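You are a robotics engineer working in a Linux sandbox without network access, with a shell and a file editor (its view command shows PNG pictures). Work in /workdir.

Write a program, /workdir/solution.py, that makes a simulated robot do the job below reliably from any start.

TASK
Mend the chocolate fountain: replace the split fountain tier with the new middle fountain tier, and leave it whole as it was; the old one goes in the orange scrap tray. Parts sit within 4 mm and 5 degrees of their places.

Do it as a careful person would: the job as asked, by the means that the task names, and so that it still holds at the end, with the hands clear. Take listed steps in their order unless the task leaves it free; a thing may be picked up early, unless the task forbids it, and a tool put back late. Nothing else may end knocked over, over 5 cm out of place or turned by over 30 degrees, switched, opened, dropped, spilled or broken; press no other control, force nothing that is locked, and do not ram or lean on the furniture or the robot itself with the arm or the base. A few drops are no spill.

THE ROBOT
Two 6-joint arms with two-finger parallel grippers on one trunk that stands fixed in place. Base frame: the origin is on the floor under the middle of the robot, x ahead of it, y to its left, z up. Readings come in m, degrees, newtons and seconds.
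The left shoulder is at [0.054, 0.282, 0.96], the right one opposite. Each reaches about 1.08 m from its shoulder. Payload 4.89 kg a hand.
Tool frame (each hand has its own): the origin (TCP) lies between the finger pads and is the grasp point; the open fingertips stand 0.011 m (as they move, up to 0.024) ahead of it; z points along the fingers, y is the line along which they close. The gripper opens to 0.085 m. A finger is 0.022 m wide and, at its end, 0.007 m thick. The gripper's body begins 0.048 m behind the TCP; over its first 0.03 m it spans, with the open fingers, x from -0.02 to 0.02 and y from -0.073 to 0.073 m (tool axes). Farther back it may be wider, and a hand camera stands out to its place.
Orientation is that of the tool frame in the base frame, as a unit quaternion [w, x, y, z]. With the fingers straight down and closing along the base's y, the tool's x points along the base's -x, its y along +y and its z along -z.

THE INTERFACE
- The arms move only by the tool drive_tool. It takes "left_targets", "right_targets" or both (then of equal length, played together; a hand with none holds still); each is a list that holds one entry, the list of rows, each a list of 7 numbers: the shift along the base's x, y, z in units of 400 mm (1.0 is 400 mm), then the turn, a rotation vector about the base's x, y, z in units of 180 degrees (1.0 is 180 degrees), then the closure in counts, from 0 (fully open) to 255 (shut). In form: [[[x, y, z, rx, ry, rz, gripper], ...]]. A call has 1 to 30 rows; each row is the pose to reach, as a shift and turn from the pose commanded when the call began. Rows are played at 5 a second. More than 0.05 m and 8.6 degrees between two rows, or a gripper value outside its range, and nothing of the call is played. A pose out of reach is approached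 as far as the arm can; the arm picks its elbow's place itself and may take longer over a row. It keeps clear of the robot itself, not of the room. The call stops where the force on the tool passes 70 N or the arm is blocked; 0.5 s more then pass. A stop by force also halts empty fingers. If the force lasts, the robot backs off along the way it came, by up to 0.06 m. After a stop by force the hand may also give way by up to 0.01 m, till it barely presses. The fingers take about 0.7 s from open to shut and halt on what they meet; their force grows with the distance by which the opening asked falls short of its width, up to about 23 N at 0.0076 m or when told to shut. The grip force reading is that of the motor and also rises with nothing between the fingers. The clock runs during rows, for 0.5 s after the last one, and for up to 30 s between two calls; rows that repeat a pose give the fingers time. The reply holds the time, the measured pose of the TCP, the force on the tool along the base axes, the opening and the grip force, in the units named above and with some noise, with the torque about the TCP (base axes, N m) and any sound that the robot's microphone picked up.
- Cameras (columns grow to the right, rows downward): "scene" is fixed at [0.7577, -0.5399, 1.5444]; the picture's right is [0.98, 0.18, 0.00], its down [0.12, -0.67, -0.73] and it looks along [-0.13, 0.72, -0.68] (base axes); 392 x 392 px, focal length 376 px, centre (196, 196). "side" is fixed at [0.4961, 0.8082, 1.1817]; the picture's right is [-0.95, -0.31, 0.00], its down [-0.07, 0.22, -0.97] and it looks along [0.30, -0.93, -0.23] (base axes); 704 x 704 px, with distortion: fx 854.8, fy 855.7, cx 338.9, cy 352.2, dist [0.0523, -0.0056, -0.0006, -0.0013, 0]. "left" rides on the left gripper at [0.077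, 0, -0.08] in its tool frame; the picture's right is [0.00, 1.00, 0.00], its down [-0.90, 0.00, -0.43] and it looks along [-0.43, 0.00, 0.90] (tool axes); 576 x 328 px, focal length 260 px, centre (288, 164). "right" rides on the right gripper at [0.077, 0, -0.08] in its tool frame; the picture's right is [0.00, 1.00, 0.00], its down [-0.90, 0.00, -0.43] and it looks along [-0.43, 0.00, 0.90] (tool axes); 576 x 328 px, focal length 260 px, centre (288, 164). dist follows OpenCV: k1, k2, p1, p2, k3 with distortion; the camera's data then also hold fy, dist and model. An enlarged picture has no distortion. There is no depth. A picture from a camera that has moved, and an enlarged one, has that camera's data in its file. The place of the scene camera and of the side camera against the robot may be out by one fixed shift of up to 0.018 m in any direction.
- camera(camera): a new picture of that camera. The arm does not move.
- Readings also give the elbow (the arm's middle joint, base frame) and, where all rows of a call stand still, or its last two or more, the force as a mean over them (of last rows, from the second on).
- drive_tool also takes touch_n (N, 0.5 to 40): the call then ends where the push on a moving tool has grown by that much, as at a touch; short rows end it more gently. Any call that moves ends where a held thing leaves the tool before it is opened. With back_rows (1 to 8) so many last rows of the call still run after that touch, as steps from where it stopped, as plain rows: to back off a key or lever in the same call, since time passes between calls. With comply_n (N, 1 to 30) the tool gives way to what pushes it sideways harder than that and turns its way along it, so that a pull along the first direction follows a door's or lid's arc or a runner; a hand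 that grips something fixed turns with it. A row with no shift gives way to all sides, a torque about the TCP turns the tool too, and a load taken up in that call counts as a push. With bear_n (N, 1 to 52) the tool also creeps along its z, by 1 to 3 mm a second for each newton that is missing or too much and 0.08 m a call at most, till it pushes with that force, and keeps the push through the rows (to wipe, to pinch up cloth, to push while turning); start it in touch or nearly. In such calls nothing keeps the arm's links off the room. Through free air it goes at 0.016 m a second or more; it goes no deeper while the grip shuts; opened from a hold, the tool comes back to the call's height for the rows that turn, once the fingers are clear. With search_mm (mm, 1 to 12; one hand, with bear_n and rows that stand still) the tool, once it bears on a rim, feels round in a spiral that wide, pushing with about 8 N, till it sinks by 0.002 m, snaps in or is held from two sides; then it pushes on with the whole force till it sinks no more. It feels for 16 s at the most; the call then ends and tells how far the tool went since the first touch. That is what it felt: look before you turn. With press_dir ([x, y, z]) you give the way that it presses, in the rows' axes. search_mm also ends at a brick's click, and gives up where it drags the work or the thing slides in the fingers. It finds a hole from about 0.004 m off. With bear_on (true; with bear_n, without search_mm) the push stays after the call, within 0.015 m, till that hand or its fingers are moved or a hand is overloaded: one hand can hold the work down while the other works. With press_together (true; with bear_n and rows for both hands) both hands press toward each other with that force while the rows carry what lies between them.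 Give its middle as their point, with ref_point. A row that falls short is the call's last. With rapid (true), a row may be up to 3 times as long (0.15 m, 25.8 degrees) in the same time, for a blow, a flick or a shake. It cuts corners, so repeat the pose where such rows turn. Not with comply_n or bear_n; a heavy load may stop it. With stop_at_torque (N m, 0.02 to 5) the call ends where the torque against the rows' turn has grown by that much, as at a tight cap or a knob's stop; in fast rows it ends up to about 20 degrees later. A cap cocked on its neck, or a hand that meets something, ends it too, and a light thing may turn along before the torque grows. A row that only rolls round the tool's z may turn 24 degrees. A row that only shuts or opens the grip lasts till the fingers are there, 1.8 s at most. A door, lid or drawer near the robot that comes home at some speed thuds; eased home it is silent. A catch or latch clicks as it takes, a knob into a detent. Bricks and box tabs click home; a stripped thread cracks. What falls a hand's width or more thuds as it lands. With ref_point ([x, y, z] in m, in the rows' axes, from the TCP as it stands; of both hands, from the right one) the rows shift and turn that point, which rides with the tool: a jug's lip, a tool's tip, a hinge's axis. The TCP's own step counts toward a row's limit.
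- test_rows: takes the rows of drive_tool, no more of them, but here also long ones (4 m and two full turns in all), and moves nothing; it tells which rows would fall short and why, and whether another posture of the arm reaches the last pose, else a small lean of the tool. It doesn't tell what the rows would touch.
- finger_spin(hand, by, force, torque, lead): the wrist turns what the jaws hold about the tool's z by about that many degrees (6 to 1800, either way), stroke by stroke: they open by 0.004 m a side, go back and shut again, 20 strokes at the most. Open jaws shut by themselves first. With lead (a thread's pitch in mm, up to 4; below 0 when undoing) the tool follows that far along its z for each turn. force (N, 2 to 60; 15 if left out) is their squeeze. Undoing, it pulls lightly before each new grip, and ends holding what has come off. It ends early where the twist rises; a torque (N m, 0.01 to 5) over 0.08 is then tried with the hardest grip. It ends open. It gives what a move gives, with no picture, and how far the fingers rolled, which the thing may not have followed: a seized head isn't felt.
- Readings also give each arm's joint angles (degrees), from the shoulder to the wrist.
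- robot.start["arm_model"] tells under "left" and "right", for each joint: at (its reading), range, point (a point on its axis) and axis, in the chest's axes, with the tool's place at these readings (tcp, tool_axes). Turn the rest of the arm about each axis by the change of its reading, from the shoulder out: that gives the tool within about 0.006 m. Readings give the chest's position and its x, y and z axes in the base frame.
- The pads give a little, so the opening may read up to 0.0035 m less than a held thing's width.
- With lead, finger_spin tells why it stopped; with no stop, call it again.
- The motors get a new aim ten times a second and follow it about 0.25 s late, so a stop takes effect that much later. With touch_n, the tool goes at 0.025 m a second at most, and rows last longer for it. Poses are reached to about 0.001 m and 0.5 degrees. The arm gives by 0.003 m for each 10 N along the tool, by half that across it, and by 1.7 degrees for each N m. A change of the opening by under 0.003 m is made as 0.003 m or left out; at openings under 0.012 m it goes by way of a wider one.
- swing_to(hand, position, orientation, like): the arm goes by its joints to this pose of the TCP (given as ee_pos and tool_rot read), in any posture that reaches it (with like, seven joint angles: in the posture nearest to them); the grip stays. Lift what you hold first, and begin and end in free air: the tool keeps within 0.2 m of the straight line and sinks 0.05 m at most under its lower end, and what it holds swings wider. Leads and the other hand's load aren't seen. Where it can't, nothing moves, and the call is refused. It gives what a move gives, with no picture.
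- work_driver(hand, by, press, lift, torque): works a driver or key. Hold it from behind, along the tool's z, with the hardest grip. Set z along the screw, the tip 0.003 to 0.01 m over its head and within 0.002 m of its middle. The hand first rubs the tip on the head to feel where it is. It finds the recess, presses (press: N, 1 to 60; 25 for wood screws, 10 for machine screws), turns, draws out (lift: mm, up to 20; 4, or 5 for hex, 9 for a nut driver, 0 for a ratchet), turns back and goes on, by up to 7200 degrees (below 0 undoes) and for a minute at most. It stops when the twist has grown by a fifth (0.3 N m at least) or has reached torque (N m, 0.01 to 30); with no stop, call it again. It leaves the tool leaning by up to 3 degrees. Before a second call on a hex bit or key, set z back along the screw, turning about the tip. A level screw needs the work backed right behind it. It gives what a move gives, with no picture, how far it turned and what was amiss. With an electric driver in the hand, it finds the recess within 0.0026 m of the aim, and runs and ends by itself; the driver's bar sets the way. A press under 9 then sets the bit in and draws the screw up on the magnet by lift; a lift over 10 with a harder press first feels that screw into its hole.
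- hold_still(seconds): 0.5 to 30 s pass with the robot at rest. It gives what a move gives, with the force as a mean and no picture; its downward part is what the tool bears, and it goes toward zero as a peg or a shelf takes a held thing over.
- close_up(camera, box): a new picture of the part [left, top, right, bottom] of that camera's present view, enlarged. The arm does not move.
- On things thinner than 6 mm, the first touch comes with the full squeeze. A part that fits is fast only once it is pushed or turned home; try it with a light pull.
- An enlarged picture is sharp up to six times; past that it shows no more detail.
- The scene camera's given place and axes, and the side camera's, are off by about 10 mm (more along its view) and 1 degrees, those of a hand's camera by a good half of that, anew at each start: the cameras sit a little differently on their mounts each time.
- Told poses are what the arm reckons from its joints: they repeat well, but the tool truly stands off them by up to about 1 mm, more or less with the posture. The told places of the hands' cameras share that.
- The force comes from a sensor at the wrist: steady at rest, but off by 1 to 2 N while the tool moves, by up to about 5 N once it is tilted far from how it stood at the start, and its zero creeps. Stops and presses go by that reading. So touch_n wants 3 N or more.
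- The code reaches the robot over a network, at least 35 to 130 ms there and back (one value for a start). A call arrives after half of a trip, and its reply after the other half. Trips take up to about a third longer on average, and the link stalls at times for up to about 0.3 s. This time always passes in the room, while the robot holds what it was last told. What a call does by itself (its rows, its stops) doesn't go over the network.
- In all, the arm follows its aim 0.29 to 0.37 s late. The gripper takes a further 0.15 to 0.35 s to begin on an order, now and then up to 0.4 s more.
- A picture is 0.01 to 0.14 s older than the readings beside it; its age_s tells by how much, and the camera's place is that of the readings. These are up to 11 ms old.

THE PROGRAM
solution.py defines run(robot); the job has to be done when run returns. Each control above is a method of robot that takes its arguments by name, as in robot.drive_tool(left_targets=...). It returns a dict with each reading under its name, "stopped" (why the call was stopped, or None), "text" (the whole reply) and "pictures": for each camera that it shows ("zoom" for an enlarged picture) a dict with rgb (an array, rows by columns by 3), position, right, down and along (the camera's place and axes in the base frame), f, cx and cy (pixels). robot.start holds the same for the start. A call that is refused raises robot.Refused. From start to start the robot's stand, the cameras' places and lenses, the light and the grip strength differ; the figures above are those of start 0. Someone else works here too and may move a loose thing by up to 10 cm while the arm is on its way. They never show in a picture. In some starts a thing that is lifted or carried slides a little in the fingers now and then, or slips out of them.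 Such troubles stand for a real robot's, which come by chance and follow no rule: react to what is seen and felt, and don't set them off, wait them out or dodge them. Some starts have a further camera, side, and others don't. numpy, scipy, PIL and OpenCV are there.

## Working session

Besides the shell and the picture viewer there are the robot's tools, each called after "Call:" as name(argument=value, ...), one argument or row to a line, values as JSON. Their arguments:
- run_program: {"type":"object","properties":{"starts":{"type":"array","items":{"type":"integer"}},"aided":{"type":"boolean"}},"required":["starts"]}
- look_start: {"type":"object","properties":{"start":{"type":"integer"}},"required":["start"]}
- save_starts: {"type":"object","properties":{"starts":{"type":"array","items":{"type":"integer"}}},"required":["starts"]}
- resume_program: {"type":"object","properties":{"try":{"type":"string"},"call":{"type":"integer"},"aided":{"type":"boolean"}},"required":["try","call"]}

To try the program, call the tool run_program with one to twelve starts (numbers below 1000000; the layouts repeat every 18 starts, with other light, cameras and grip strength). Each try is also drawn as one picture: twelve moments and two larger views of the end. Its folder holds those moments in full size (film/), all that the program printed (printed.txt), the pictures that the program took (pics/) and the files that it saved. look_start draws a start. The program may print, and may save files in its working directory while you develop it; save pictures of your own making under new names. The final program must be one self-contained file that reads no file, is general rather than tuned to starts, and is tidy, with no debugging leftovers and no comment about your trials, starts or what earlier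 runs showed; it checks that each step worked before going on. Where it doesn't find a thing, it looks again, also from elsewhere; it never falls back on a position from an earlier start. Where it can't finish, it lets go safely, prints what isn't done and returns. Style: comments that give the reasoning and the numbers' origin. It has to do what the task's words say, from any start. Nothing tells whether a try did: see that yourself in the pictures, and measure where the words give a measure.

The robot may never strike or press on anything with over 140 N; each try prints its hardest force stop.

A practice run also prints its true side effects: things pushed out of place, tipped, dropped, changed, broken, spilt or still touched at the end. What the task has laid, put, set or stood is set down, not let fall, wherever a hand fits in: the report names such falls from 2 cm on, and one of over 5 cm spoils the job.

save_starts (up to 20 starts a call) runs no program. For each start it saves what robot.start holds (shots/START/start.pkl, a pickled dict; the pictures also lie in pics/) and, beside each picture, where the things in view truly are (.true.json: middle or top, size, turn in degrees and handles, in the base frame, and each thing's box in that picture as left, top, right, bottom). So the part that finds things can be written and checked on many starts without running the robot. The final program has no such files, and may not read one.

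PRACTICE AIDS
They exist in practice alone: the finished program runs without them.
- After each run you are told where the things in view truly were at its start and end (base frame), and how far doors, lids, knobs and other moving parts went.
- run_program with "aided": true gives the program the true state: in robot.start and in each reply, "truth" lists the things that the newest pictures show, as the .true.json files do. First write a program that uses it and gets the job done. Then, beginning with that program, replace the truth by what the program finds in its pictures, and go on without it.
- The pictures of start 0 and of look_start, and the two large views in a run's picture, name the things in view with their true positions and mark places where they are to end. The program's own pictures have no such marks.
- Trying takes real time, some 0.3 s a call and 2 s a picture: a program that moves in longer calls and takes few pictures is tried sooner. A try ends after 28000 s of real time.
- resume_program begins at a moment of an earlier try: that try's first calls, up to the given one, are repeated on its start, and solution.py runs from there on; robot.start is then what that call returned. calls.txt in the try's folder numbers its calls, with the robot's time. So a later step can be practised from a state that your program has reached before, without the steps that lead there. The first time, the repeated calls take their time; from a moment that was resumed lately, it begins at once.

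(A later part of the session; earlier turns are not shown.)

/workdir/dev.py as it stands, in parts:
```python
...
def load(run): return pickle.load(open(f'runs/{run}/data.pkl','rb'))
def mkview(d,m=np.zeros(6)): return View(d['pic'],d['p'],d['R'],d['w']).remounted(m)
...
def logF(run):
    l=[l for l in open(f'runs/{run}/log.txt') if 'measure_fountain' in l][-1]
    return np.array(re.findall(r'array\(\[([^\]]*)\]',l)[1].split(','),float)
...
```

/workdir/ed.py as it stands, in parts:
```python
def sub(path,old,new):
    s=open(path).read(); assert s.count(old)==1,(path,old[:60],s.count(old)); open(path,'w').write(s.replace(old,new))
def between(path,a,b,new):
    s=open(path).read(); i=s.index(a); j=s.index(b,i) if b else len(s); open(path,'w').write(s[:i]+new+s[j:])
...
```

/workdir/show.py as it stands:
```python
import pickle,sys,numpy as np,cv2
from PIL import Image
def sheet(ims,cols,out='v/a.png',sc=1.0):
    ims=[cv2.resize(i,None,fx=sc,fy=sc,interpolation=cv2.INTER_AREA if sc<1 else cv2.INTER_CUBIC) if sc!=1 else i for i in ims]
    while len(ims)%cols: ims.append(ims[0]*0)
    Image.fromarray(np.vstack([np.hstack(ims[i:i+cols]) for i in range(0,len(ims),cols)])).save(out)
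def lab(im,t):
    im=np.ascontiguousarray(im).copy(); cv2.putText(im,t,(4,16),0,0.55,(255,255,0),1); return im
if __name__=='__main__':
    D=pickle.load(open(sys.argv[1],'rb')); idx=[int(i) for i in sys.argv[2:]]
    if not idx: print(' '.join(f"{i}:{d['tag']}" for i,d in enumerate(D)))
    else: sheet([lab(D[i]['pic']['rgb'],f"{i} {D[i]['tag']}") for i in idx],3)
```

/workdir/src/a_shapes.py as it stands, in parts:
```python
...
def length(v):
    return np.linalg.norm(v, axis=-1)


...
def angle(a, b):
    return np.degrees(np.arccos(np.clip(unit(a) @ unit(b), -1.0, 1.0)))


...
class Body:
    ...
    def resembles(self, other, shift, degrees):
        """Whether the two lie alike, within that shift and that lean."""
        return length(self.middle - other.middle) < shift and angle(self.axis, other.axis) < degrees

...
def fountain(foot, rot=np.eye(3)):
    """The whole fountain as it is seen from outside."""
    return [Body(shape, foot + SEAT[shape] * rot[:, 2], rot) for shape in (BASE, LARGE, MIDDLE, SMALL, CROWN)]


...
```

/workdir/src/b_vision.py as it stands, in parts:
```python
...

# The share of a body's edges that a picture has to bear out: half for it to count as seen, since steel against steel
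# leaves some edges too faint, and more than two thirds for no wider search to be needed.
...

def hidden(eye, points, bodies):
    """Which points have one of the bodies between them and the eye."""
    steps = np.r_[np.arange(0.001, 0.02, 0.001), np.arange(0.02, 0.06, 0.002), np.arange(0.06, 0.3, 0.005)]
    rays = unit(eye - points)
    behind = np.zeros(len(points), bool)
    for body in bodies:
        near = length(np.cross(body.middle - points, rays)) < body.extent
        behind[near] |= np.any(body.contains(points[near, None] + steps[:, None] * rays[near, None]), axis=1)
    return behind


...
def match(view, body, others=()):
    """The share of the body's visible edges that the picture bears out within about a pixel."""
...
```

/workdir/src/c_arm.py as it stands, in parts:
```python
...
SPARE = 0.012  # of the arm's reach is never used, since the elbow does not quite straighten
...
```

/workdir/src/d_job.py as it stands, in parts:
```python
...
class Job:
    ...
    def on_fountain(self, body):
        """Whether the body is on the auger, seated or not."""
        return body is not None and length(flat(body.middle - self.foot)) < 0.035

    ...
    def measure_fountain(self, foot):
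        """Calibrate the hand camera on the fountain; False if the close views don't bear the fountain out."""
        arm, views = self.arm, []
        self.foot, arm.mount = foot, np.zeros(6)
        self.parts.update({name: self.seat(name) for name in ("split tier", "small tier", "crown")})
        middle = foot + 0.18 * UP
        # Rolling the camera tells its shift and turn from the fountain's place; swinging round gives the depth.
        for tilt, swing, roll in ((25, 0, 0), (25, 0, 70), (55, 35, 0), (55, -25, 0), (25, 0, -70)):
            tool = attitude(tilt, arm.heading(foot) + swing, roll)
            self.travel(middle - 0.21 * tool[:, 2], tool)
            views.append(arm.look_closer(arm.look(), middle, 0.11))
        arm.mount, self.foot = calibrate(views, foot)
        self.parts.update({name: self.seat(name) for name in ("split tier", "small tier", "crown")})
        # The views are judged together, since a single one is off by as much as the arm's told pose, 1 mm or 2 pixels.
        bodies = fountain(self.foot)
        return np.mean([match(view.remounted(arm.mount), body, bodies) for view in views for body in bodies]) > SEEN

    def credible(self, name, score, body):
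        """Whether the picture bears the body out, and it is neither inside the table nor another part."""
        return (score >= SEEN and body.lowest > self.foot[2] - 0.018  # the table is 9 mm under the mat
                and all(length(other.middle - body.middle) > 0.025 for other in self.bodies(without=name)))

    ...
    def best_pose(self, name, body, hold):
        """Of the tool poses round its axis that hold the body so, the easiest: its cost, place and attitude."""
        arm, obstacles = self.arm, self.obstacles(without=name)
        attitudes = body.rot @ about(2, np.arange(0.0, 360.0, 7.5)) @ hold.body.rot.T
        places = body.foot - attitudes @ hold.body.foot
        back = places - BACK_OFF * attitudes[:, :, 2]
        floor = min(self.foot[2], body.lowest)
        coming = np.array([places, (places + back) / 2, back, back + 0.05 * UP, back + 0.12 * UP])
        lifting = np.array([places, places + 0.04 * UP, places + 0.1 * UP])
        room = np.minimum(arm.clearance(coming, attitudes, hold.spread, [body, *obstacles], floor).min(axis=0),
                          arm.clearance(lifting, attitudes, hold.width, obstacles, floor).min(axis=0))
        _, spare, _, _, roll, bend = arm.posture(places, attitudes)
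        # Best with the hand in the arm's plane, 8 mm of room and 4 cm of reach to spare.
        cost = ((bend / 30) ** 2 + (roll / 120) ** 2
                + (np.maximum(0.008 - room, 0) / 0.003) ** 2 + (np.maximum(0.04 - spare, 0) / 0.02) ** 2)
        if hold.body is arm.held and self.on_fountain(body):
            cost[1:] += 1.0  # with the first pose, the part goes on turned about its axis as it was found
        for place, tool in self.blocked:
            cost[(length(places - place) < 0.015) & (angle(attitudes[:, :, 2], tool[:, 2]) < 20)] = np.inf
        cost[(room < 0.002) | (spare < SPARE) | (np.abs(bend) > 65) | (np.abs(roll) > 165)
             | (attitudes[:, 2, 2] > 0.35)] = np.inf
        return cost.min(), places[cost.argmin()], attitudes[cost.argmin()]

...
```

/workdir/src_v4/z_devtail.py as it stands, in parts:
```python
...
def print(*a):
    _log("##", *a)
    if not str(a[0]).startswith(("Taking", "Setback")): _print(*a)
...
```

Call:
run_program(
  starts=[2009,3069,3036,3039,3092,3066,3004,3054,3079,3084,3032,3090],
)

```text
start 2009: the program ran to its end; ended at 327 s after 184 calls; force stops 0; side effects: none; picture: runs/029_start2009/film.png
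truly, at the start (base frame, m): large fountain tier middle [0.84, 0.17, 0.868], turned -90.0 degrees; middle fountain tier middle [0.725, -0.03, 0.776], turned -90.0 degrees; small fountain tier middle [0.84, 0.17, 0.96], turned -90.0 degrees; fountain auger middle [0.84, 0.17, 0.911], turned -90.0 degrees; fountain crown middle [0.84, 0.17, 0.995], turned -90.0 degrees; split fountain tier middle [0.84, 0.17, 0.914], turned -90.0 degrees; orange scrap tray top [0.875, -0.165, 0.753], turned -90.0 degrees
truly, at the end (base frame, m): large fountain tier middle [0.84, 0.17, 0.868], turned -90.0 degrees; middle fountain tier middle [0.84, 0.169, 0.914], turned -90.0 degrees; small fountain tier middle [0.841, 0.17, 0.96], turned -64.0 degrees; fountain auger middle [0.84, 0.17, 0.911], turned -90.0 degrees; fountain crown middle [0.84, 0.169, 0.995], turned -77.0 degrees; split fountain tier middle [0.877, -0.169, 0.78], turned -100.0 degrees; orange scrap tray top [0.875, -0.165, 0.753], turned -90.0 degrees
The fountain is whole and the split tier is in the tray.
t 327.1 pics 60

start 3069: the program ran to its end; ended at 347 s after 185 calls; force stops 0; side effects: none; picture: runs/029_start3069/film.png
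truly, at the start (base frame, m): large fountain tier middle [0.84, 0.22, 0.868], turned -90.0 degrees; middle fountain tier middle [0.725, 0.02, 0.776], turned -90.0 degrees; small fountain tier middle [0.84, 0.22, 0.96], turned -90.0 degrees; fountain auger middle [0.84, 0.22, 0.911], turned -90.0 degrees; fountain crown middle [0.84, 0.22, 0.995], turned -90.0 degrees; split fountain tier middle [0.84, 0.22, 0.914], turned -90.0 degrees; orange scrap tray top [0.875, -0.115, 0.753], turned -90.0 degrees
truly, at the end (base frame, m): large fountain tier middle [0.84, 0.22, 0.868], turned -90.0 degrees; middle fountain tier middle [0.84, 0.22, 0.914], turned -91.0 degrees; small fountain tier middle [0.841, 0.22, 0.96], turned -86.0 degrees; fountain auger middle [0.84, 0.22, 0.911], turned -90.0 degrees; fountain crown middle [0.841, 0.22, 0.995], turned -114.0 degrees; split fountain tier middle [0.876, -0.116, 0.78], turned -105.0 degrees; orange scrap tray top [0.875, -0.115, 0.753], turned -90.0 degrees
The fountain is whole and the split tier is in the tray.
t 346.9 pics 65

start 3036: the program ran to its end; ended at 206 s after 112 calls; force stops 0; side effects: none; picture: runs/029_start3036/film.png
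truly, at the start (base frame, m): large fountain tier middle [0.84, 0.22, 0.868], turned -90.0 degrees; middle fountain tier middle [0.725, 0.02, 0.776], turned -90.0 degrees; small fountain tier middle [0.84, 0.22, 0.96], turned -90.0 degrees; fountain auger middle [0.84, 0.22, 0.911], turned -90.0 degrees; fountain crown middle [0.84, 0.22, 0.995], turned -90.0 degrees; split fountain tier middle [0.84, 0.22, 0.914], turned -90.0 degrees; orange scrap tray top [0.875, -0.115, 0.753], turned -90.0 degrees
truly, at the end (base frame, m): large fountain tier middle [0.84, 0.22, 0.868], turned -90.0 degrees; middle fountain tier middle [0.84, 0.22, 0.914], turned -90.0 degrees; small fountain tier middle [0.84, 0.22, 0.96], turned -86.0 degrees; fountain auger middle [0.84, 0.22, 0.911], turned -90.0 degrees; fountain crown middle [0.841, 0.22, 0.995], turned -90.0 degrees; split fountain tier middle [0.877, -0.116, 0.78], turned -102.0 degrees; orange scrap tray top [0.875, -0.115, 0.753], turned -90.0 degrees
The fountain is whole and the split tier is in the tray.
t 206.3 pics 44

start 3039: the program ran to its end; ended at 192 s after 112 calls; force stops 0; side effects: none; picture: runs/029_start3039/film.png
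truly, at the start (base frame, m): large fountain tier middle [0.84, 0.22, 0.868], turned -90.0 degrees; middle fountain tier middle [0.725, 0.02, 0.776], turned -90.0 degrees; small fountain tier middle [0.84, 0.22, 0.96], turned -90.0 degrees; fountain auger middle [0.84, 0.22, 0.911], turned -90.0 degrees; fountain crown middle [0.84, 0.22, 0.995], turned -90.0 degrees; split fountain tier middle [0.84, 0.22, 0.914], turned -90.0 degrees; orange scrap tray top [0.875, -0.115, 0.753], turned -90.0 degrees
truly, at the end (base frame, m): large fountain tier middle [0.84, 0.22, 0.868], turned -90.0 degrees; middle fountain tier middle [0.84, 0.22, 0.914], turned -91.0 degrees; small fountain tier middle [0.839, 0.22, 0.96], turned -90.0 degrees; fountain auger middle [0.84, 0.22, 0.911], turned -90.0 degrees; fountain crown middle [0.84, 0.219, 0.995], turned -90.0 degrees; split fountain tier middle [0.877, -0.116, 0.78], turned -105.0 degrees; orange scrap tray top [0.875, -0.115, 0.753], turned -90.0 degrees
The fountain is whole and the split tier is in the tray.
t 191.9 pics 44

start 3092: the program ran to its end; ended at 182 s after 112 calls; force stops 0; side effects: none; picture: runs/029_start3092/film.png
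truly, at the start (base frame, m): large fountain tier middle [0.84, 0.17, 0.868], turned -90.0 degrees; middle fountain tier middle [0.725, -0.03, 0.776], turned -90.0 degrees; small fountain tier middle [0.84, 0.17, 0.96], turned -90.0 degrees; fountain auger middle [0.84, 0.17, 0.911], turned -90.0 degrees; fountain crown middle [0.84, 0.17, 0.995], turned -90.0 degrees; split fountain tier middle [0.84, 0.17, 0.914], turned -90.0 degrees; orange scrap tray top [0.875, -0.165, 0.753], turned -90.0 degrees
truly, at the end (base frame, m): large fountain tier middle [0.84, 0.17, 0.868], turned -90.0 degrees; middle fountain tier middle [0.839, 0.17, 0.914], turned -91.0 degrees; small fountain tier middle [0.839, 0.171, 0.96], turned -89.0 degrees; fountain auger middle [0.84, 0.17, 0.911], turned -93.0 degrees; fountain crown middle [0.839, 0.17, 0.995], turned -88.0 degrees; split fountain tier middle [0.878, -0.164, 0.78], turned -104.0 degrees; orange scrap tray top [0.875, -0.165, 0.753], turned -90.0 degrees
The fountain is whole and the split tier is in the tray.
t 182.4 pics 44

start 3066: the program ran to its end; ended at 184 s after 112 calls; force stops 0; side effects: none; picture: runs/029_start3066/film.png
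truly, at the start (base frame, m): large fountain tier middle [0.84, 0.22, 0.868], turned -90.0 degrees; middle fountain tier middle [0.725, 0.02, 0.776], turned -90.0 degrees; small fountain tier middle [0.84, 0.22, 0.96], turned -90.0 degrees; fountain auger middle [0.84, 0.22, 0.911], turned -90.0 degrees; fountain crown middle [0.84, 0.22, 0.995], turned -90.0 degrees; split fountain tier middle [0.84, 0.22, 0.914], turned -90.0 degrees; orange scrap tray top [0.875, -0.115, 0.753], turned -90.0 degrees
truly, at the end (base frame, m): large fountain tier middle [0.84, 0.22, 0.868], turned -90.0 degrees; middle fountain tier middle [0.84, 0.221, 0.914], turned -94.0 degrees; small fountain tier middle [0.841, 0.221, 0.96], turned -80.0 degrees; fountain auger middle [0.84, 0.22, 0.911], turned -90.0 degrees; fountain crown middle [0.84, 0.22, 0.995], turned -87.0 degrees; split fountain tier middle [0.876, -0.116, 0.78], turned -105.0 degrees; orange scrap tray top [0.875, -0.115, 0.753], turned -90.0 degrees
The fountain is whole and the split tier is in the tray.
t 183.7 pics 44

start 3004: the program ran to its end; ended at 224 s after 112 calls; force stops 0; side effects: none; picture: runs/029_start3004/film.png
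truly, at the start (base frame, m): large fountain tier middle [0.84, 0.12, 0.868], turned -90.0 degrees; middle fountain tier middle [0.725, -0.08, 0.776], turned -90.0 degrees; small fountain tier middle [0.84, 0.12, 0.96], turned -90.0 degrees; fountain auger middle [0.84, 0.12, 0.911], turned -90.0 degrees; fountain crown middle [0.84, 0.12, 0.995], turned -90.0 degrees; split fountain tier middle [0.84, 0.12, 0.914], turned -90.0 degrees; orange scrap tray top [0.875, -0.215, 0.753], turned -90.0 degrees
truly, at the end (base frame, m): large fountain tier middle [0.84, 0.12, 0.868], turned -90.0 degrees; middle fountain tier middle [0.84, 0.119, 0.914], turned -90.0 degrees; small fountain tier middle [0.839, 0.119, 0.96], turned -89.0 degrees; fountain auger middle [0.84, 0.12, 0.911], turned -90.0 degrees; fountain crown middle [0.84, 0.119, 0.995], turned -89.0 degrees; split fountain tier middle [0.877, -0.216, 0.78], turned -97.0 degrees; orange scrap tray top [0.875, -0.215, 0.753], turned -90.0 degrees
The fountain is whole and the split tier is in the tray.
t 224.3 pics 44

start 3054: the program ran to its end; ended at 220 s after 112 calls; force stops 0; side effects: none; picture: runs/029_start3054/film.png
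truly, at the start (base frame, m): large fountain tier middle [0.84, 0.22, 0.868], turned -90.0 degrees; middle fountain tier middle [0.725, 0.02, 0.776], turned -90.0 degrees; small fountain tier middle [0.84, 0.22, 0.96], turned -90.0 degrees; fountain auger middle [0.84, 0.22, 0.911], turned -90.0 degrees; fountain crown middle [0.84, 0.22, 0.995], turned -90.0 degrees; split fountain tier middle [0.84, 0.22, 0.914], turned -90.0 degrees; orange scrap tray top [0.875, -0.115, 0.753], turned -90.0 degrees
truly, at the end (base frame, m): large fountain tier middle [0.84, 0.22, 0.868], turned -90.0 degrees; middle fountain tier middle [0.84, 0.22, 0.914], turned -90.0 degrees; small fountain tier middle [0.84, 0.22, 0.96], turned -85.0 degrees; fountain auger middle [0.84, 0.22, 0.911], turned -90.0 degrees; fountain crown middle [0.841, 0.221, 0.995], turned -89.0 degrees; split fountain tier middle [0.877, -0.114, 0.78], turned -105.0 degrees; orange scrap tray top [0.875, -0.115, 0.753], turned -90.0 degrees
The fountain is whole and the split tier is in the tray.
t 219.7 pics 44

start 3079: the program ran to its end; ended at 189 s after 112 calls; force stops 0; side effects: none; picture: runs/029_start3079/film.png
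truly, at the start (base frame, m): large fountain tier middle [0.84, 0.12, 0.868], turned -90.0 degrees; middle fountain tier middle [0.725, -0.08, 0.776], turned -90.0 degrees; small fountain tier middle [0.84, 0.12, 0.96], turned -90.0 degrees; fountain auger middle [0.84, 0.12, 0.911], turned -90.0 degrees; fountain crown middle [0.84, 0.12, 0.995], turned -90.0 degrees; split fountain tier middle [0.84, 0.12, 0.914], turned -90.0 degrees; orange scrap tray top [0.875, -0.215, 0.753], turned -90.0 degrees
truly, at the end (base frame, m): large fountain tier middle [0.84, 0.12, 0.868], turned -90.0 degrees; middle fountain tier middle [0.84, 0.121, 0.914], turned -90.0 degrees; small fountain tier middle [0.84, 0.12, 0.96], turned -89.0 degrees; fountain auger middle [0.84, 0.12, 0.911], turned -92.0 degrees; fountain crown middle [0.84, 0.12, 0.995], turned -87.0 degrees; split fountain tier middle [0.876, -0.214, 0.78], turned -97.0 degrees; orange scrap tray top [0.875, -0.215, 0.753], turned -90.0 degrees
The fountain is whole and the split tier is in the tray.
t 189.2 pics 44

start 3084: the program ran to its end; ended at 197 s after 112 calls; force stops 0; side effects: none; picture: runs/029_start3084/film.png
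truly, at the start (base frame, m): large fountain tier middle [0.84, 0.22, 0.868], turned -90.0 degrees; middle fountain tier middle [0.725, 0.02, 0.776], turned -90.0 degrees; small fountain tier middle [0.84, 0.22, 0.96], turned -90.0 degrees; fountain auger middle [0.84, 0.22, 0.911], turned -90.0 degrees; fountain crown middle [0.84, 0.22, 0.995], turned -90.0 degrees; split fountain tier middle [0.84, 0.22, 0.914], turned -90.0 degrees; orange scrap tray top [0.875, -0.115, 0.753], turned -90.0 degrees
truly, at the end (base frame, m): large fountain tier middle [0.84, 0.22, 0.868], turned -90.0 degrees; middle fountain tier middle [0.84, 0.22, 0.914], turned -91.0 degrees; small fountain tier middle [0.839, 0.22, 0.96], turned -90.0 degrees; fountain auger middle [0.84, 0.22, 0.911], turned -90.0 degrees; fountain crown middle [0.84, 0.22, 0.995], turned -88.0 degrees; split fountain tier middle [0.873, -0.116, 0.78], turned -105.0 degrees; orange scrap tray top [0.875, -0.115, 0.753], turned -90.0 degrees
The fountain is whole and the split tier is in the tray.
t 197.3 pics 44

start 3032: the program ran to its end; ended at 191 s after 112 calls; force stops 0; side effects: none; picture: runs/029_start3032/film.png
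truly, at the start (base frame, m): large fountain tier middle [0.84, 0.17, 0.868], turned -90.0 degrees; middle fountain tier middle [0.725, -0.03, 0.776], turned -90.0 degrees; small fountain tier middle [0.84, 0.17, 0.96], turned -90.0 degrees; fountain auger middle [0.84, 0.17, 0.911], turned -90.0 degrees; fountain crown middle [0.84, 0.17, 0.995], turned -90.0 degrees; split fountain tier middle [0.84, 0.17, 0.914], turned -90.0 degrees; orange scrap tray top [0.875, -0.165, 0.753], turned -90.0 degrees
truly, at the end (base frame, m): large fountain tier middle [0.84, 0.17, 0.868], turned -90.0 degrees; middle fountain tier middle [0.84, 0.17, 0.914], turned -90.0 degrees; small fountain tier middle [0.839, 0.17, 0.96], turned -89.0 degrees; fountain auger middle [0.84, 0.17, 0.911], turned -90.0 degrees; fountain crown middle [0.84, 0.169, 0.995], turned -90.0 degrees; split fountain tier middle [0.875, -0.168, 0.78], turned -105.0 degrees; orange scrap tray top [0.875, -0.165, 0.753], turned -90.0 degrees
The fountain is whole and the split tier is in the tray.
t 190.6 pics 44

start 3090: the program ran to its end; ended at 183 s after 112 calls; force stops 0; side effects: none; picture: runs/029_start3090/film.png
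truly, at the start (base frame, m): large fountain tier middle [0.84, 0.22, 0.868], turned -90.0 degrees; middle fountain tier middle [0.725, 0.02, 0.776], turned -90.0 degrees; small fountain tier middle [0.84, 0.22, 0.96], turned -90.0 degrees; fountain auger middle [0.84, 0.22, 0.911], turned -90.0 degrees; fountain crown middle [0.84, 0.22, 0.995], turned -90.0 degrees; split fountain tier middle [0.84, 0.22, 0.914], turned -90.0 degrees; orange scrap tray top [0.875, -0.115, 0.753], turned -90.0 degrees
truly, at the end (base frame, m): large fountain tier middle [0.84, 0.22, 0.868], turned -90.0 degrees; middle fountain tier middle [0.84, 0.22, 0.914], turned -90.0 degrees; small fountain tier middle [0.839, 0.221, 0.96], turned -90.0 degrees; fountain auger middle [0.84, 0.22, 0.911], turned -90.0 degrees; fountain crown middle [0.84, 0.22, 0.995], turned -90.0 degrees; split fountain tier middle [0.877, -0.115, 0.78], turned -105.0 degrees; orange scrap tray top [0.875, -0.115, 0.753], turned -90.0 degrees
The fountain is whole and the split tier is in the tray.
t 182.9 pics 44
```

```bash
cd /workdir && python3 story.py 029; for r in runs/029_*; do echo -n "${r#runs/029_start}: "; grep -hE "recognise #|measure_load" $r/log.txt | grep -v " False " | sed -E 's/^ *([0-9.]+) .*(#[0-9]+) (([a-z ]+) True )?m([0-9.]+).*/\5 \4\2/' | sort -n | head -4 | tr '\n' ';'; echo; done
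```

```text
029_start2009
   50.8 left [] [0.8387 0.1711 1.0539] [-1.0, 0.7, -0.9] 0.0443
   50.8 ## it slipped out of the fingers. crown.
   149 right_auger auger
   189 left [] [0.8386 0.4646 0.8628] [-1.8, 0.9, -2.6] 0.0285
   189 ## it slipped out of the fingers. small tier.
   223 right_auger auger
   261 left [] [0.8392 0.3448 0.8441] [-0.4, 1.1, -1.9] 0.0418
   261 ## it slipped out of the fingers. crown.
   294 right_auger auger
029_start3004
029_start3032
029_start3036
029_start3039
029_start3054
029_start3066
029_start3069
   171 left ['heard: thud'] [0.8402 0.3564 1.0251] [1.0, 0.1, -0.3] 0.0439
   171 ## it slipped out of the fingers. crown.
   215 right_auger auger
   215 plan crown -> [841 396 775] t80.0 open 0.085 slant 120 at [0.7585 0.3939 0.7747] z [-0.53 -0.69 -0.5 ] x [-0.31 -0.4 0.86]
   282 left ['heard: thud'] [0.8732 0.3615 0.9892] [0.6, 0.4, -1.0] 0.0439
   282 ## it slipped out of the fingers. crown.
   313 right_auger auger
029_start3079
029_start3084
029_start3090
029_start3092
2009: 0.69 new tier#35;0.70 #44;0.71 #54;0.71 new tier#13;
3004: 0.56 crown#43;0.57 small tier#35;0.58 #38;0.58 small tier#20;
3032: 0.65 crown#43;0.67 split tier#27;0.70 #38;0.70 new tier#31;
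3036: 0.63 #38;0.65 crown#37;0.65 split tier#27;0.67 new tier#31;
3039: 0.69 new tier#13;0.73 #18;0.73 crown#43;0.73 new tier#31;
3054: 0.64 #18;0.65 crown#19;0.65 new tier#13;0.66 crown#43;
3066: 0.74 new tier#31;0.75 crown#43;0.77 #38;0.79 new tier#13;
3069: 0.62 crown#51;0.64 #49;0.64 crown#46;0.66 #59;
3079: 0.68 crown#43;0.75 small tier#20;0.75 small tier#35;0.76 #38;
3084: 0.70 split tier#27;0.72 new tier#13;0.73 crown#43;0.74 new tier#31;
3090: 0.73 new tier#13;0.73 new tier#31;0.76 #38;0.76 crown#43;
3092: 0.69 #38;0.73 new tier#31;0.74 small tier#35;0.77 #18;
```

```bash
cd /workdir && grep -H "recognise #" runs/01[4-9]*/log.txt runs/02*/log.txt | grep " False " | sed -E 's/runs\/([0-9]+_start[0-9]+)\/log.txt: *[0-9.]+ (sight )?recognise (#[0-9]+) ([a-z ]+) False m([0-9.]+) (.*) [0-9.]+s/\5 \1 \2\3 \4 \6/' | sed 's/  */ /g' | sort -rn | head -24 | cut -c1-130; grep -H "recognise #" runs/01[4-9]*/log.txt runs/02*/log.txt | grep -c " False "; cat > t25.py <<'EOF'
from dev import *
for run in ['029_start3004','029_start3054','029_start3069','029_start3036','029_start3066','029_start2009']:
    D=load(run); F=logF(run); m=D[-1]['m']; B=fountain(F)
    V=[mkview(d,m) for d in D[1:11] if d['tag']=='zoom']
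    print(run,np.round([np.mean([match(v,b,B) for b in B]) for v in V],2), np.round(np.mean([match(v,b,B) for b in B for v in V]),2))
D=load('029_start3004'); E=load('029_start3066')
sheet([D[43]['pic']['rgb'],D[35]['pic']['rgb'],E[43]['pic']['rgb'],E[35]['pic']['rgb']],2)
EOF
python3 t25.py
```

```text
0.82 018_start52 #59 new tier [773.4 -63.1 775.8] t0.4 TRUE [773. -63. 776.] t0
0.80 018_start52 #70 new tier [773.2 -62.6 776. ] t0.1 TRUE [773. -63. 776.] t0
0.77 018_start52 #65 new tier [773.2 -63. 776.1] t0.2 TRUE [773. -63. 776.] t0
0.65 017_start45 #402 split tier [752.6 60.6 775. ] t0.0 TRUE [ 874. -118. 783.] t123
0.64 017_start45 #170 split tier [728. 20.3 774.8] t0.1 TRUE [927. -41. 796.] t100
0.63 017_start45 #95 split tier [727.9 20.1 775.3] t0.0 TRUE [926. -41. 796.] t100
0.63 017_start45 #248 split tier [727.7 20.2 775. ] t0.0 TRUE [927. -40. 796.] t100
0.62 017_start45 #327 split tier [728.1 20.3 774.8] t0.1 TRUE [927. -40. 796.] t100
0.46 029_start3069 #41 crown [752.8 386.7 748.5] t0.3
0.38 017_start46 #45 new tier [887.3 -22.6 775.4] t0.4 TRUE [813. -90. 779.] t122
0.31 018_start52 #80 small tier [895.6 209.8 775.8] t108.8 TRUE [895. 210. 776.] t111
0.26 018_start49 #34 split tier [ 924.3 -367. 768.7] t2.3 TRUE [850. -51. 791.] t18
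0.26 018_start49 #25 small tier [833. 95. 973.8] t11.6 TRUE [750. 337. 776.] t0
0.25 020_start58 #19 crown [ 825.1 122.2 1012.3] t2.2 TRUE [1150. 381. 760.] t51
0.25 017_start45 #25 crown [786. 159.3 841.8] t1.3 TRUE [152. 606. 20.] t51
0.24 029_start3069 #54 crown [ 816.9 202.3 1001.2] t15.3
0.24 017_start43 #19 crown [ 833. 121.5 1001.7] t0.4 TRUE [736. 219. 765.] t0
0.23 022_start115 #19 crown [ 825. 118.7 1004.5] t2.1
0.23 020_start61 #19 crown [ 819.1 124.5 1014.3] t1.1 TRUE [720. 642. 760.] t51
0.23 020_start58 #58 new tier [ 923.7 -368.9 771. ] t2.0 TRUE [715. -38. 779.] t123
0.23 018_start52 #23 small tier [826.4 96.5 979.1] t12.7 TRUE [896. 210. 776.] t111
0.23 018_start52 #121 crown [ 825.1 123.5 1010.4] t6.6 TRUE [833. 280. 765.] t0
0.23 017_start46 #44 new tier [ 917.7 -361.9 775.1] t3.0 TRUE [813. -90. 779.] t122
0.23 017_start45 #50 crown [ 895.5 -309.8 764.3] t1.9 TRUE [152. 606. 20.] t51
95
029_start3004 [0.67 0.64 0.58 0.58 0.68] 0.63
029_start3054 [0.66 0.65 0.51 0.54 0.7 ] 0.61
029_start3069 [0.7  0.74 0.59 0.55 0.77] 0.67
029_start3036 [0.73 0.68 0.58 0.62 0.72] 0.67
029_start3066 [0.78 0.78 0.65 0.67 0.8 ] 0.74
029_start2009 [0.77 0.74 0.29 0.58 0.76] 0.63
```

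View /workdir/v/a.png

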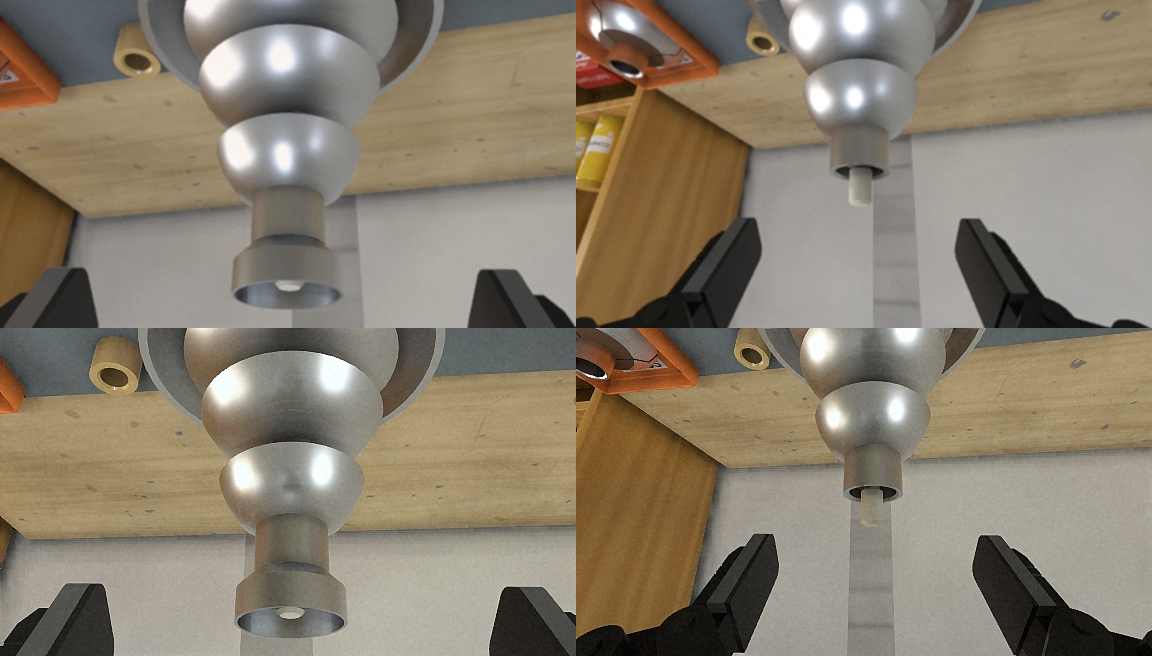

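```bash
cd /workdir && cat > /tmp/e6.py <<'EOF'
import sys; sys.path.insert(0,'/workdir')
from ed import *
between(B,"# The share of a body's edges","\n\ndef hidden",'''# The share of a body's edges that a picture has to bear out.  Half counts as seen, since steel against steel leaves
# some edges too faint.  Less will do just where the body is expected, as a chance fit would hardly lie there, and
# above two thirds no wider search is needed.
FAINT, SEEN, CLEAR = 0.4, 0.5, 0.7
''')
sub(D,'''        return (score >= SEEN and body.lowest > self.foot[2] - 0.018  # the table is 9 mm under the mat
                and all(''','''        known = self.parts[name]
        expected = self.on_fountain(body) or (known is not None and body.resembles(known, 0.004, 5))
        return (score >= (FAINT if expected else SEEN)
                and body.lowest > self.foot[2] - 0.018  # the table is 9 mm under the mat
                and all(''')
sub(D,"for view in views for body in bodies]) > SEEN","for view in views for body in bodies]) > FAINT")
EOF
python3 /tmp/e6.py; sed -n 1,12p src/b_vision.py; ./build.sh src/y_drop.py src/z_devtail.py; awk 'length>120 {print FILENAME, FNR": "length}' src/[a-d]_*.py
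```

```text
# ---------------------------------------------------------------- seeing

# The share of a body's edges that a picture has to bear out.  Half counts as seen, since steel against steel leaves
# some edges too faint.  Less will do just where the body is expected, as a chance fit would hardly lie there, and
# above two thirds no wider search is needed.
FAINT, SEEN, CLEAR = 0.4, 0.5, 0.7


def hidden(eye, points, bodies):
    """Which points have one of the bodies between them and the eye."""
    steps = np.r_[np.arange(0.001, 0.02, 0.001), np.arange(0.02, 0.06, 0.002), np.arange(0.06, 0.3, 0.005)]
    rays = unit(eye - points)
1436 solution.py
```

Call:
run_program(
  starts=[3004,3054,3036,3039,3026,3089],
  aided=true,
)

```text
start 3004: the program ran to its end; ended at 250 s after 123 calls; force stops 0; side effects: none; picture: runs/030_start3004/film.png
truly, at the start (base frame, m): large fountain tier middle [0.84, 0.12, 0.868], turned -90.0 degrees; middle fountain tier middle [0.725, -0.08, 0.776], turned -90.0 degrees; small fountain tier middle [0.84, 0.12, 0.96], turned -90.0 degrees; fountain auger middle [0.84, 0.12, 0.911], turned -90.0 degrees; fountain crown middle [0.84, 0.12, 0.995], turned -90.0 degrees; split fountain tier middle [0.84, 0.12, 0.914], turned -90.0 degrees; orange scrap tray top [0.875, -0.215, 0.753], turned -90.0 degrees
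truly, at the end (base frame, m): large fountain tier middle [0.84, 0.12, 0.868], turned -90.0 degrees; middle fountain tier middle [0.84, 0.12, 0.914], turned -94.0 degrees; small fountain tier middle [0.84, 0.12, 0.96], turned -87.0 degrees; fountain auger middle [0.84, 0.121, 0.911], turned -96.0 degrees; fountain crown middle [0.84, 0.12, 0.995], turned -89.0 degrees; split fountain tier middle [0.877, -0.216, 0.78], turned -95.0 degrees; orange scrap tray top [0.875, -0.215, 0.753], turned -90.0 degrees
The fountain is whole and the split tier is in the tray.
t 250.2 pics 45

start 3054: the program ran to its end; ended at 422 s after 217 calls; force stops 0; side effects: none; picture: runs/030_start3054/film.png
truly, at the start (base frame, m): large fountain tier middle [0.84, 0.22, 0.868], turned -90.0 degrees; middle fountain tier middle [0.725, 0.02, 0.776], turned -90.0 degrees; small fountain tier middle [0.84, 0.22, 0.96], turned -90.0 degrees; fountain auger middle [0.84, 0.22, 0.911], turned -90.0 degrees; fountain crown middle [0.84, 0.22, 0.995], turned -90.0 degrees; split fountain tier middle [0.84, 0.22, 0.914], turned -90.0 degrees; orange scrap tray top [0.875, -0.115, 0.753], turned -90.0 degrees
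truly, at the end (base frame, m): large fountain tier middle [0.84, 0.22, 0.868], turned -90.0 degrees; middle fountain tier middle [0.839, 0.22, 0.914], turned -88.0 degrees; small fountain tier middle [0.839, 0.221, 0.96], turned -87.0 degrees; fountain auger middle [0.839, 0.219, 0.911], turned -93.0 degrees; fountain crown middle [0.839, 0.22, 0.995], turned -19.0 degrees; split fountain tier middle [0.876, -0.116, 0.78], turned -91.0 degrees; orange scrap tray top [0.875, -0.115, 0.753], turned -90.0 degrees
The fountain is whole and the split tier is in the tray.
t 421.5 pics 78

start 3036: the program ran to its end; ended at 453 s after 237 calls; force stops 0; side effects: none; picture: runs/030_start3036/film.png
truly, at the start (base frame, m): large fountain tier middle [0.84, 0.22, 0.868], turned -90.0 degrees; middle fountain tier middle [0.725, 0.02, 0.776], turned -90.0 degrees; small fountain tier middle [0.84, 0.22, 0.96], turned -90.0 degrees; fountain auger middle [0.84, 0.22, 0.911], turned -90.0 degrees; fountain crown middle [0.84, 0.22, 0.995], turned -90.0 degrees; split fountain tier middle [0.84, 0.22, 0.914], turned -90.0 degrees; orange scrap tray top [0.875, -0.115, 0.753], turned -90.0 degrees
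truly, at the end (base frame, m): large fountain tier middle [0.84, 0.22, 0.868], turned -90.0 degrees; middle fountain tier middle [0.84, 0.22, 0.914], turned -94.0 degrees; small fountain tier middle [0.84, 0.22, 0.96], turned -127.0 degrees; fountain auger middle [0.84, 0.22, 0.911], turned -90.0 degrees; fountain crown middle [0.841, 0.22, 0.995], turned -87.0 degrees; split fountain tier middle [0.876, -0.116, 0.78], turned -92.0 degrees; orange scrap tray top [0.875, -0.115, 0.753], turned -90.0 degrees
The fountain is whole and the split tier is in the tray.
t 453.4 pics 82

start 3039: the program ran to its end; ended at 340 s after 198 calls; force stops 0; side effects: none; picture: runs/030_start3039/film.png
truly, at the start (base frame, m): large fountain tier middle [0.84, 0.22, 0.868], turned -90.0 degrees; middle fountain tier middle [0.725, 0.02, 0.776], turned -90.0 degrees; small fountain tier middle [0.84, 0.22, 0.96], turned -90.0 degrees; fountain auger middle [0.84, 0.22, 0.911], turned -90.0 degrees; fountain crown middle [0.84, 0.22, 0.995], turned -90.0 degrees; split fountain tier middle [0.84, 0.22, 0.914], turned -90.0 degrees; orange scrap tray top [0.875, -0.115, 0.753], turned -90.0 degrees
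truly, at the end (base frame, m): large fountain tier middle [0.84, 0.221, 0.868], turned -91.0 degrees; middle fountain tier middle [0.841, 0.221, 0.914], turned -92.0 degrees; small fountain tier middle [0.841, 0.222, 0.96], turned -162.0 degrees; fountain auger middle [0.84, 0.222, 0.911], turned -83.0 degrees; fountain crown middle [0.84, 0.221, 0.995], turned -89.0 degrees; split fountain tier middle [0.875, -0.116, 0.78], turned -105.0 degrees; orange scrap tray top [0.875, -0.115, 0.753], turned -90.0 degrees
The fountain is whole and the split tier is in the tray.
t 339.9 pics 67

start 3026: the program ran to its end; ended at 330 s after 181 calls; force stops 0; side effects: none; picture: runs/030_start3026/film.png
truly, at the start (base frame, m): large fountain tier middle [0.84, 0.17, 0.868], turned -90.0 degrees; middle fountain tier middle [0.725, -0.03, 0.776], turned -90.0 degrees; small fountain tier middle [0.84, 0.17, 0.96], turned -90.0 degrees; fountain auger middle [0.84, 0.17, 0.911], turned -90.0 degrees; fountain crown middle [0.84, 0.17, 0.995], turned -90.0 degrees; split fountain tier middle [0.84, 0.17, 0.914], turned -90.0 degrees; orange scrap tray top [0.875, -0.165, 0.753], turned -90.0 degrees
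truly, at the end (base frame, m): large fountain tier middle [0.84, 0.17, 0.868], turned -90.0 degrees; middle fountain tier middle [0.84, 0.17, 0.914], turned -90.0 degrees; small fountain tier middle [0.839, 0.171, 0.96], turned -164.0 degrees; fountain auger middle [0.84, 0.17, 0.911], turned -90.0 degrees; fountain crown middle [0.839, 0.17, 0.995], turned -100.0 degrees; split fountain tier middle [0.878, -0.165, 0.78], turned -95.0 degrees; orange scrap tray top [0.875, -0.165, 0.753], turned -90.0 degrees
The fountain is whole and the split tier is in the tray.
t 330.0 pics 75

start 3089: the program ran to its end; ended at 701 s after 329 calls; force stops 0; side effects: none; picture: runs/030_start3089/film.png
truly, at the start (base frame, m): large fountain tier middle [0.84, 0.17, 0.868], turned -90.0 degrees; middle fountain tier middle [0.725, -0.03, 0.776], turned -90.0 degrees; small fountain tier middle [0.84, 0.17, 0.96], turned -90.0 degrees; fountain auger middle [0.84, 0.17, 0.911], turned -90.0 degrees; fountain crown middle [0.84, 0.17, 0.995], turned -90.0 degrees; split fountain tier middle [0.84, 0.17, 0.914], turned -90.0 degrees; orange scrap tray top [0.875, -0.165, 0.753], turned -90.0 degrees
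truly, at the end (base frame, m): large fountain tier middle [0.84, 0.17, 0.868], turned -90.0 degrees; middle fountain tier middle [0.84, 0.171, 0.914], turned -161.0 degrees; small fountain tier middle [0.864, 0.398, 0.777], turned 108.0 degrees; fountain auger middle [0.84, 0.171, 0.911], turned -93.0 degrees; fountain crown middle [0.854, 0.373, 0.773], turned -37.0 degrees; split fountain tier middle [0.876, -0.166, 0.78], turned -75.0 degrees; orange scrap tray top [0.875, -0.165, 0.753], turned -90.0 degrees; chocolate fountain base middle [0.84, 0.17, 0.799], turned -90.0 degrees; fountain kit board middle [0.8, 0.17, 0.759], turned -90.0 degrees
Stopping: too many steps have failed.
Not done: the small tier is not on its seat; the crown is not on its seat.
t 701.4 pics 124
```

```bash
cd /workdir && python3 story.py 030 | cut -c1-150
```

```text
030_start3004
   142 ## DROP at [0.8392 0.1202 1.0724] new tier.
030_start3026
   83.2 ## DROP at [0.838 0.4635 0.8847] small tier.
   102 #30 small tier True m0.68 [832 430 776] t110 TRUE [833 432 776] t111
   118 ## DROP at [ 0.8579 -0.0032 0.986 ] split tier.
   138 #42 split tier True m0.70 [869 4.1 790] t17.5 TRUE [869 5. 790] t17
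   152 ## DROP at [ 0.8693 -0.1011 0.8742] split tier.
   172 #53 split tier True m0.71 [874 -20.7 790] t17.6 TRUE [875 -20. 791] t17
   258 plan small tier -> [839 169 960] t0.0 open 0.085 slant 60 at [0.8178 0.4589 0.7758] z [ 0.36 -0.68 -0.64] x [ 0.28 -0.58 0.77]
030_start3036
   99.9 ## DROP at [ 0.8651 -0.0368 0.8938] split tier.
   124 #35 split tier True m0.77 [863 37.1 790] t17.6 TRUE [864 38. 791] t17
   194 ## DROP at [0.751 0.0694 0.9777] new tier.
   234 #46 new tier True m0.70 [723 -14.1 775] t0.2 TRUE [717 -30. 776] t0
   283 ## DROP at [0.8377 0.3729 0.9487] small tier.
   303 #62 small tier True m0.77 [822 425 793] t34.2 TRUE [824 426 793] t34
   373 left ['heard: thud'] [0.837 0.316 1.0528] [1.2, 1.4, -1.4] 0.0439
   373 ## it slipped out of the fingers. crown.
030_start3039
   117 ## DROP at [0.7491 0.0633 0.8946] new tier.
   194 ## DROP at [0.8386 0.2186 1.0724] small tier.
   214 #50 small tier True m0.70 [853 304 859] t94.5 TRUE [854 305 858] t94
   247 plan small tier -> [840 218 960] t0.0 open 0.085 slant 60 at [0.8587 0.3319 0.8631] z [-0.1 -0.56 -0.82] x [-0.14 -0.81 0.57]
   270 ## DROP at [0.834 0.2208 1.074 ] small tier.
   317 feel True short [ 0.1 -0.2 9. ]
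   320 feel True short [ 2.9 -0.2 9. ]
   323 feel True short [2. 2.8 9. ]
030_start3054
   56.4 ## DROP at [0.8392 0.3806 0.8479] crown.
   76.0 #26 crown True m0.61 [791 429 766 ] t179 TRUE [792 430 765] t180
   115 ## DROP at [0.8619 0.006 0.8934] split tier.
   134 #42 split tier True m0.74 [857 42.1 790] t17.7 TRUE [857 42. 791] t17
   203 left [] [0.7239 0.0205 0.8623] [0.3, -0.8, -1.0] 0.0281
   203 ## it slipped out of the fingers. new tier.
   261 ## DROP at [0.839 0.2199 1.0726] new tier.
   314 plan crown -> [840 395 775] t80.0 open 0.085 slant 120 at [0.7956 0.4389 0.7751] z [-0.32 -0.8 -0.5 ] x [-0.2 -0.46 0.86]
   320 #62 crown True m0.53 [792 426 760] t177 TRUE [792 430 765] t180
   386 feel True short [ 0.6 -0.4 8.8]
   391 feel True short [1.3 0.4 8.9]
   395 feel True short [1.1 1. 9. ]
   399 feel True short [-1.6 2.6 9.4]
030_start3089
   74.6 ## DROP at [0.8392 0.3274 1.0577] small tier.
   86.7 confirm small tier last #27 False [876 401 779] t120 TRUE [865 398 777] t108
   92.2 confirm small tier last #29 False [808 369 781] t160 TRUE [865 398 777] t108
   104 #33 small tier True m0.52 [865 397 777] t108 TRUE [865 398 777] t108
   125 ## DROP at [ 0.8695 -0.1231 0.8948] split tier.
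   171 #44 split tier True m0.83 [860 -22.5 791 ] t17.3 TRUE [860 -22. 791] t17
   234 ## DROP at [0.7999 0.1018 1.2662] new tier.
   279 #58 new tier True m0.83 [740 4.7 779] t122 TRUE [740 6. 779] t122
   305 plan new tier -> [755 494 780] t123 open 0.018 slant 140 at [0.7355 0.0099 0.8495] z [ 0.56 0.03 -0.83] x [-0.56 0.75 -0.35]
   335 #62 new tier True m0.74 [755 497 778] t121 TRUE [755 499 779] t122
   335 plan new tier -> [840 169 914] t0.0 open 0.085 slant 75 at [0.7353 0.4901 0.7789] z [ 0.69 0.23 -0.69] x [-0.64 -0.27 -0.72]
   368 plan small tier -> [840 169 960] t0.0 open 0.085 slant 75 at [0.8572 0.3809 0.7788] z [ 0.25 0.49 -0.84] x [0.35 0.76 0.55]
   380 #67 small tier True m0.67 [864 398 777] t108 TRUE [864 398 777] t108
   396 ## the fingers did not close on the small tier.
   413 confirm small tier last #75 False [876 401 779] t120 TRUE [864 398 777] t108
   418 confirm small tier last #77 False [808 369 781] t160 TRUE [864 398 777] t108
   430 confirm small tier last #81 False [ 820 -106 797] t60.0 TRUE [864 398 777] t108
   473 plan small tier -> [840 169 960] t0.0 open 0.085 slant 60 at [0.8525 0.3774 0.7804] z [ 0.53 0.57 -0.63] x [0.15 0.67 0.72]
   497 ## the fingers did not close on the small tier.
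   547 plan small tier -> [840 169 960] t0.0 open 0.085 slant 90 at [0.8596 0.38 0.7841] z [-0.09 0.37 -0.93] x [0.39 0.87 0.31]
   565 ## the fingers did not close on the small tier.
   616 plan small tier -> [840 169 960] t0.0 open 0.085 slant 90 at [0.8549 0.382 0.7836] z [ 0.38 0.16 -0.91] x [0.37 0.87 0.31]
   630 ## the fingers did not close on the small tier.
   680 plan small tier -> [840 464 777] t111 open 0.085 slant 105 at [0.8584 0.3833 0.7846] z [ 0.05 0.04 -1. ] x [-0.41 -0.91 -0.05]
   686 #122 small tier True m0.54 [865 398 777] t112 TRUE [864 398 777] t108
   698 ## the fingers did not close on the small tier.
```

```bash
cd /workdir && cat > /tmp/e7.py <<'EOF'
import sys; sys.path.insert(0,'/workdir')
from ed import *
sub(D,'''        for place, tool in self.blocked:
            cost[(length(places - place) < 0.015) & (angle(attitudes[:, :, 2], tool[:, 2]) < 20)] = np.inf
        cost[(room < 0.002) | (spare < SPARE) | (np.abs(bend) > 65) | (np.abs(roll) > 165)
             | (attitudes[:, 2, 2] > 0.35)] = np.inf
''','''        # A place is given up after one failure from the same direction, or after two from others.
        failures = sum((length(places - place) < 0.015) * (1 + (angle(attitudes[:, :, 2], tool[:, 2]) < 20))
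                       for place, tool in self.blocked)
        cost[(room < 0.002) | (spare < SPARE) | (np.abs(bend) > 65) | (np.abs(roll) > 165)
             | (attitudes[:, 2, 2] > 0.35) | (failures >= 2)] = np.inf
''')
EOF
python3 /tmp/e7.py; ./build.sh src/y_drop.py src/z_devtail.py; python3 - <<'EOF'
import sys; sys.path.insert(0,'/workdir')
import os; os.chdir('/workdir')
from dev import *
D=load('030_start3089')
sheet([lab(D[i]['pic']['rgb'],str(i)) for i in (33,66,67,122)],2)
EOF
```

```text
1437 solution.py
```

View /workdir/v/a.png

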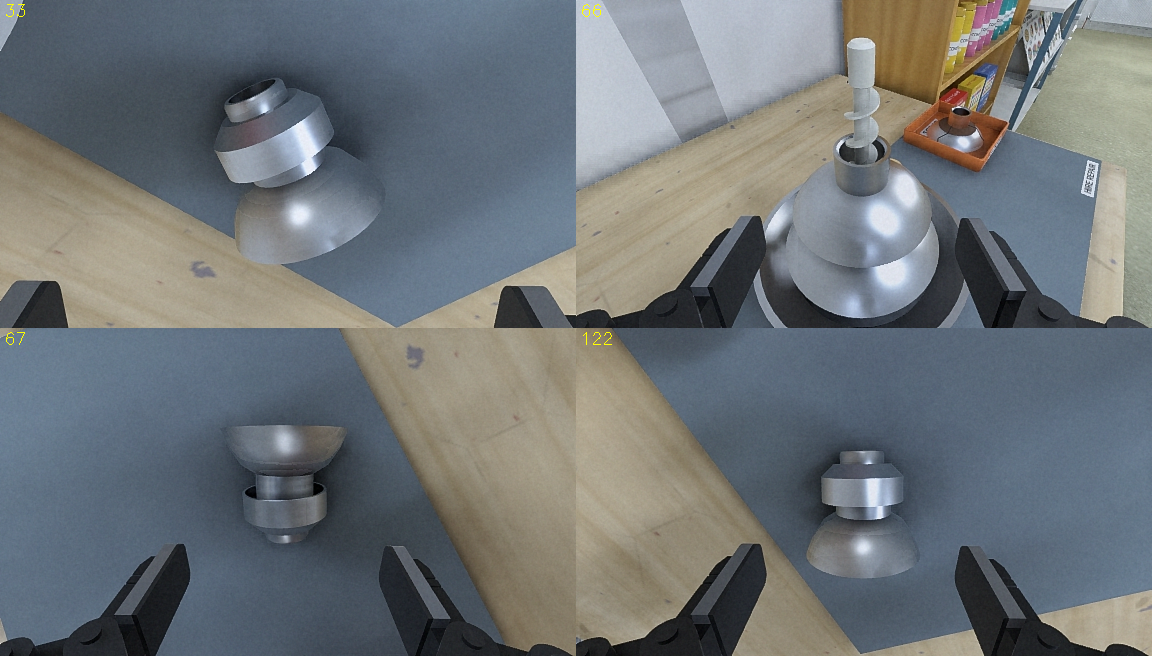

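Call:
run_program(
  starts=[3089],
  aided=true,
)

```text
start 3089: the program ran to its end; ended at 342 s after 200 calls; force stops 0; side effects: wk tier small was dropped, not set down; wk tier split was dropped, not set down; wk tier middle was dropped, not set down; picture: runs/031_start3089/film.png
truly, at the start (base frame, m): large fountain tier middle [0.84, 0.17, 0.868], turned -90.0 degrees; middle fountain tier middle [0.725, -0.03, 0.776], turned -90.0 degrees; small fountain tier middle [0.84, 0.17, 0.96], turned -90.0 degrees; fountain auger middle [0.84, 0.17, 0.911], turned -90.0 degrees; fountain crown middle [0.84, 0.17, 0.995], turned -90.0 degrees; split fountain tier middle [0.84, 0.17, 0.914], turned -90.0 degrees; orange scrap tray top [0.875, -0.165, 0.753], turned -90.0 degrees
truly, at the end (base frame, m): large fountain tier middle [0.84, 0.17, 0.868], turned -90.0 degrees; middle fountain tier middle [0.839, 0.17, 0.914], turned -95.0 degrees; small fountain tier middle [0.84, 0.17, 0.96], turned 47.0 degrees; fountain auger middle [0.84, 0.17, 0.911], turned -91.0 degrees; fountain crown middle [0.84, 0.169, 0.995], turned -98.0 degrees; split fountain tier middle [0.883, -0.167, 0.78], turned -138.0 degrees; orange scrap tray top [0.872, -0.165, 0.753], turned -90.0 degrees
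The fountain is whole and the split tier is in the tray.
t 341.6 pics 71
```

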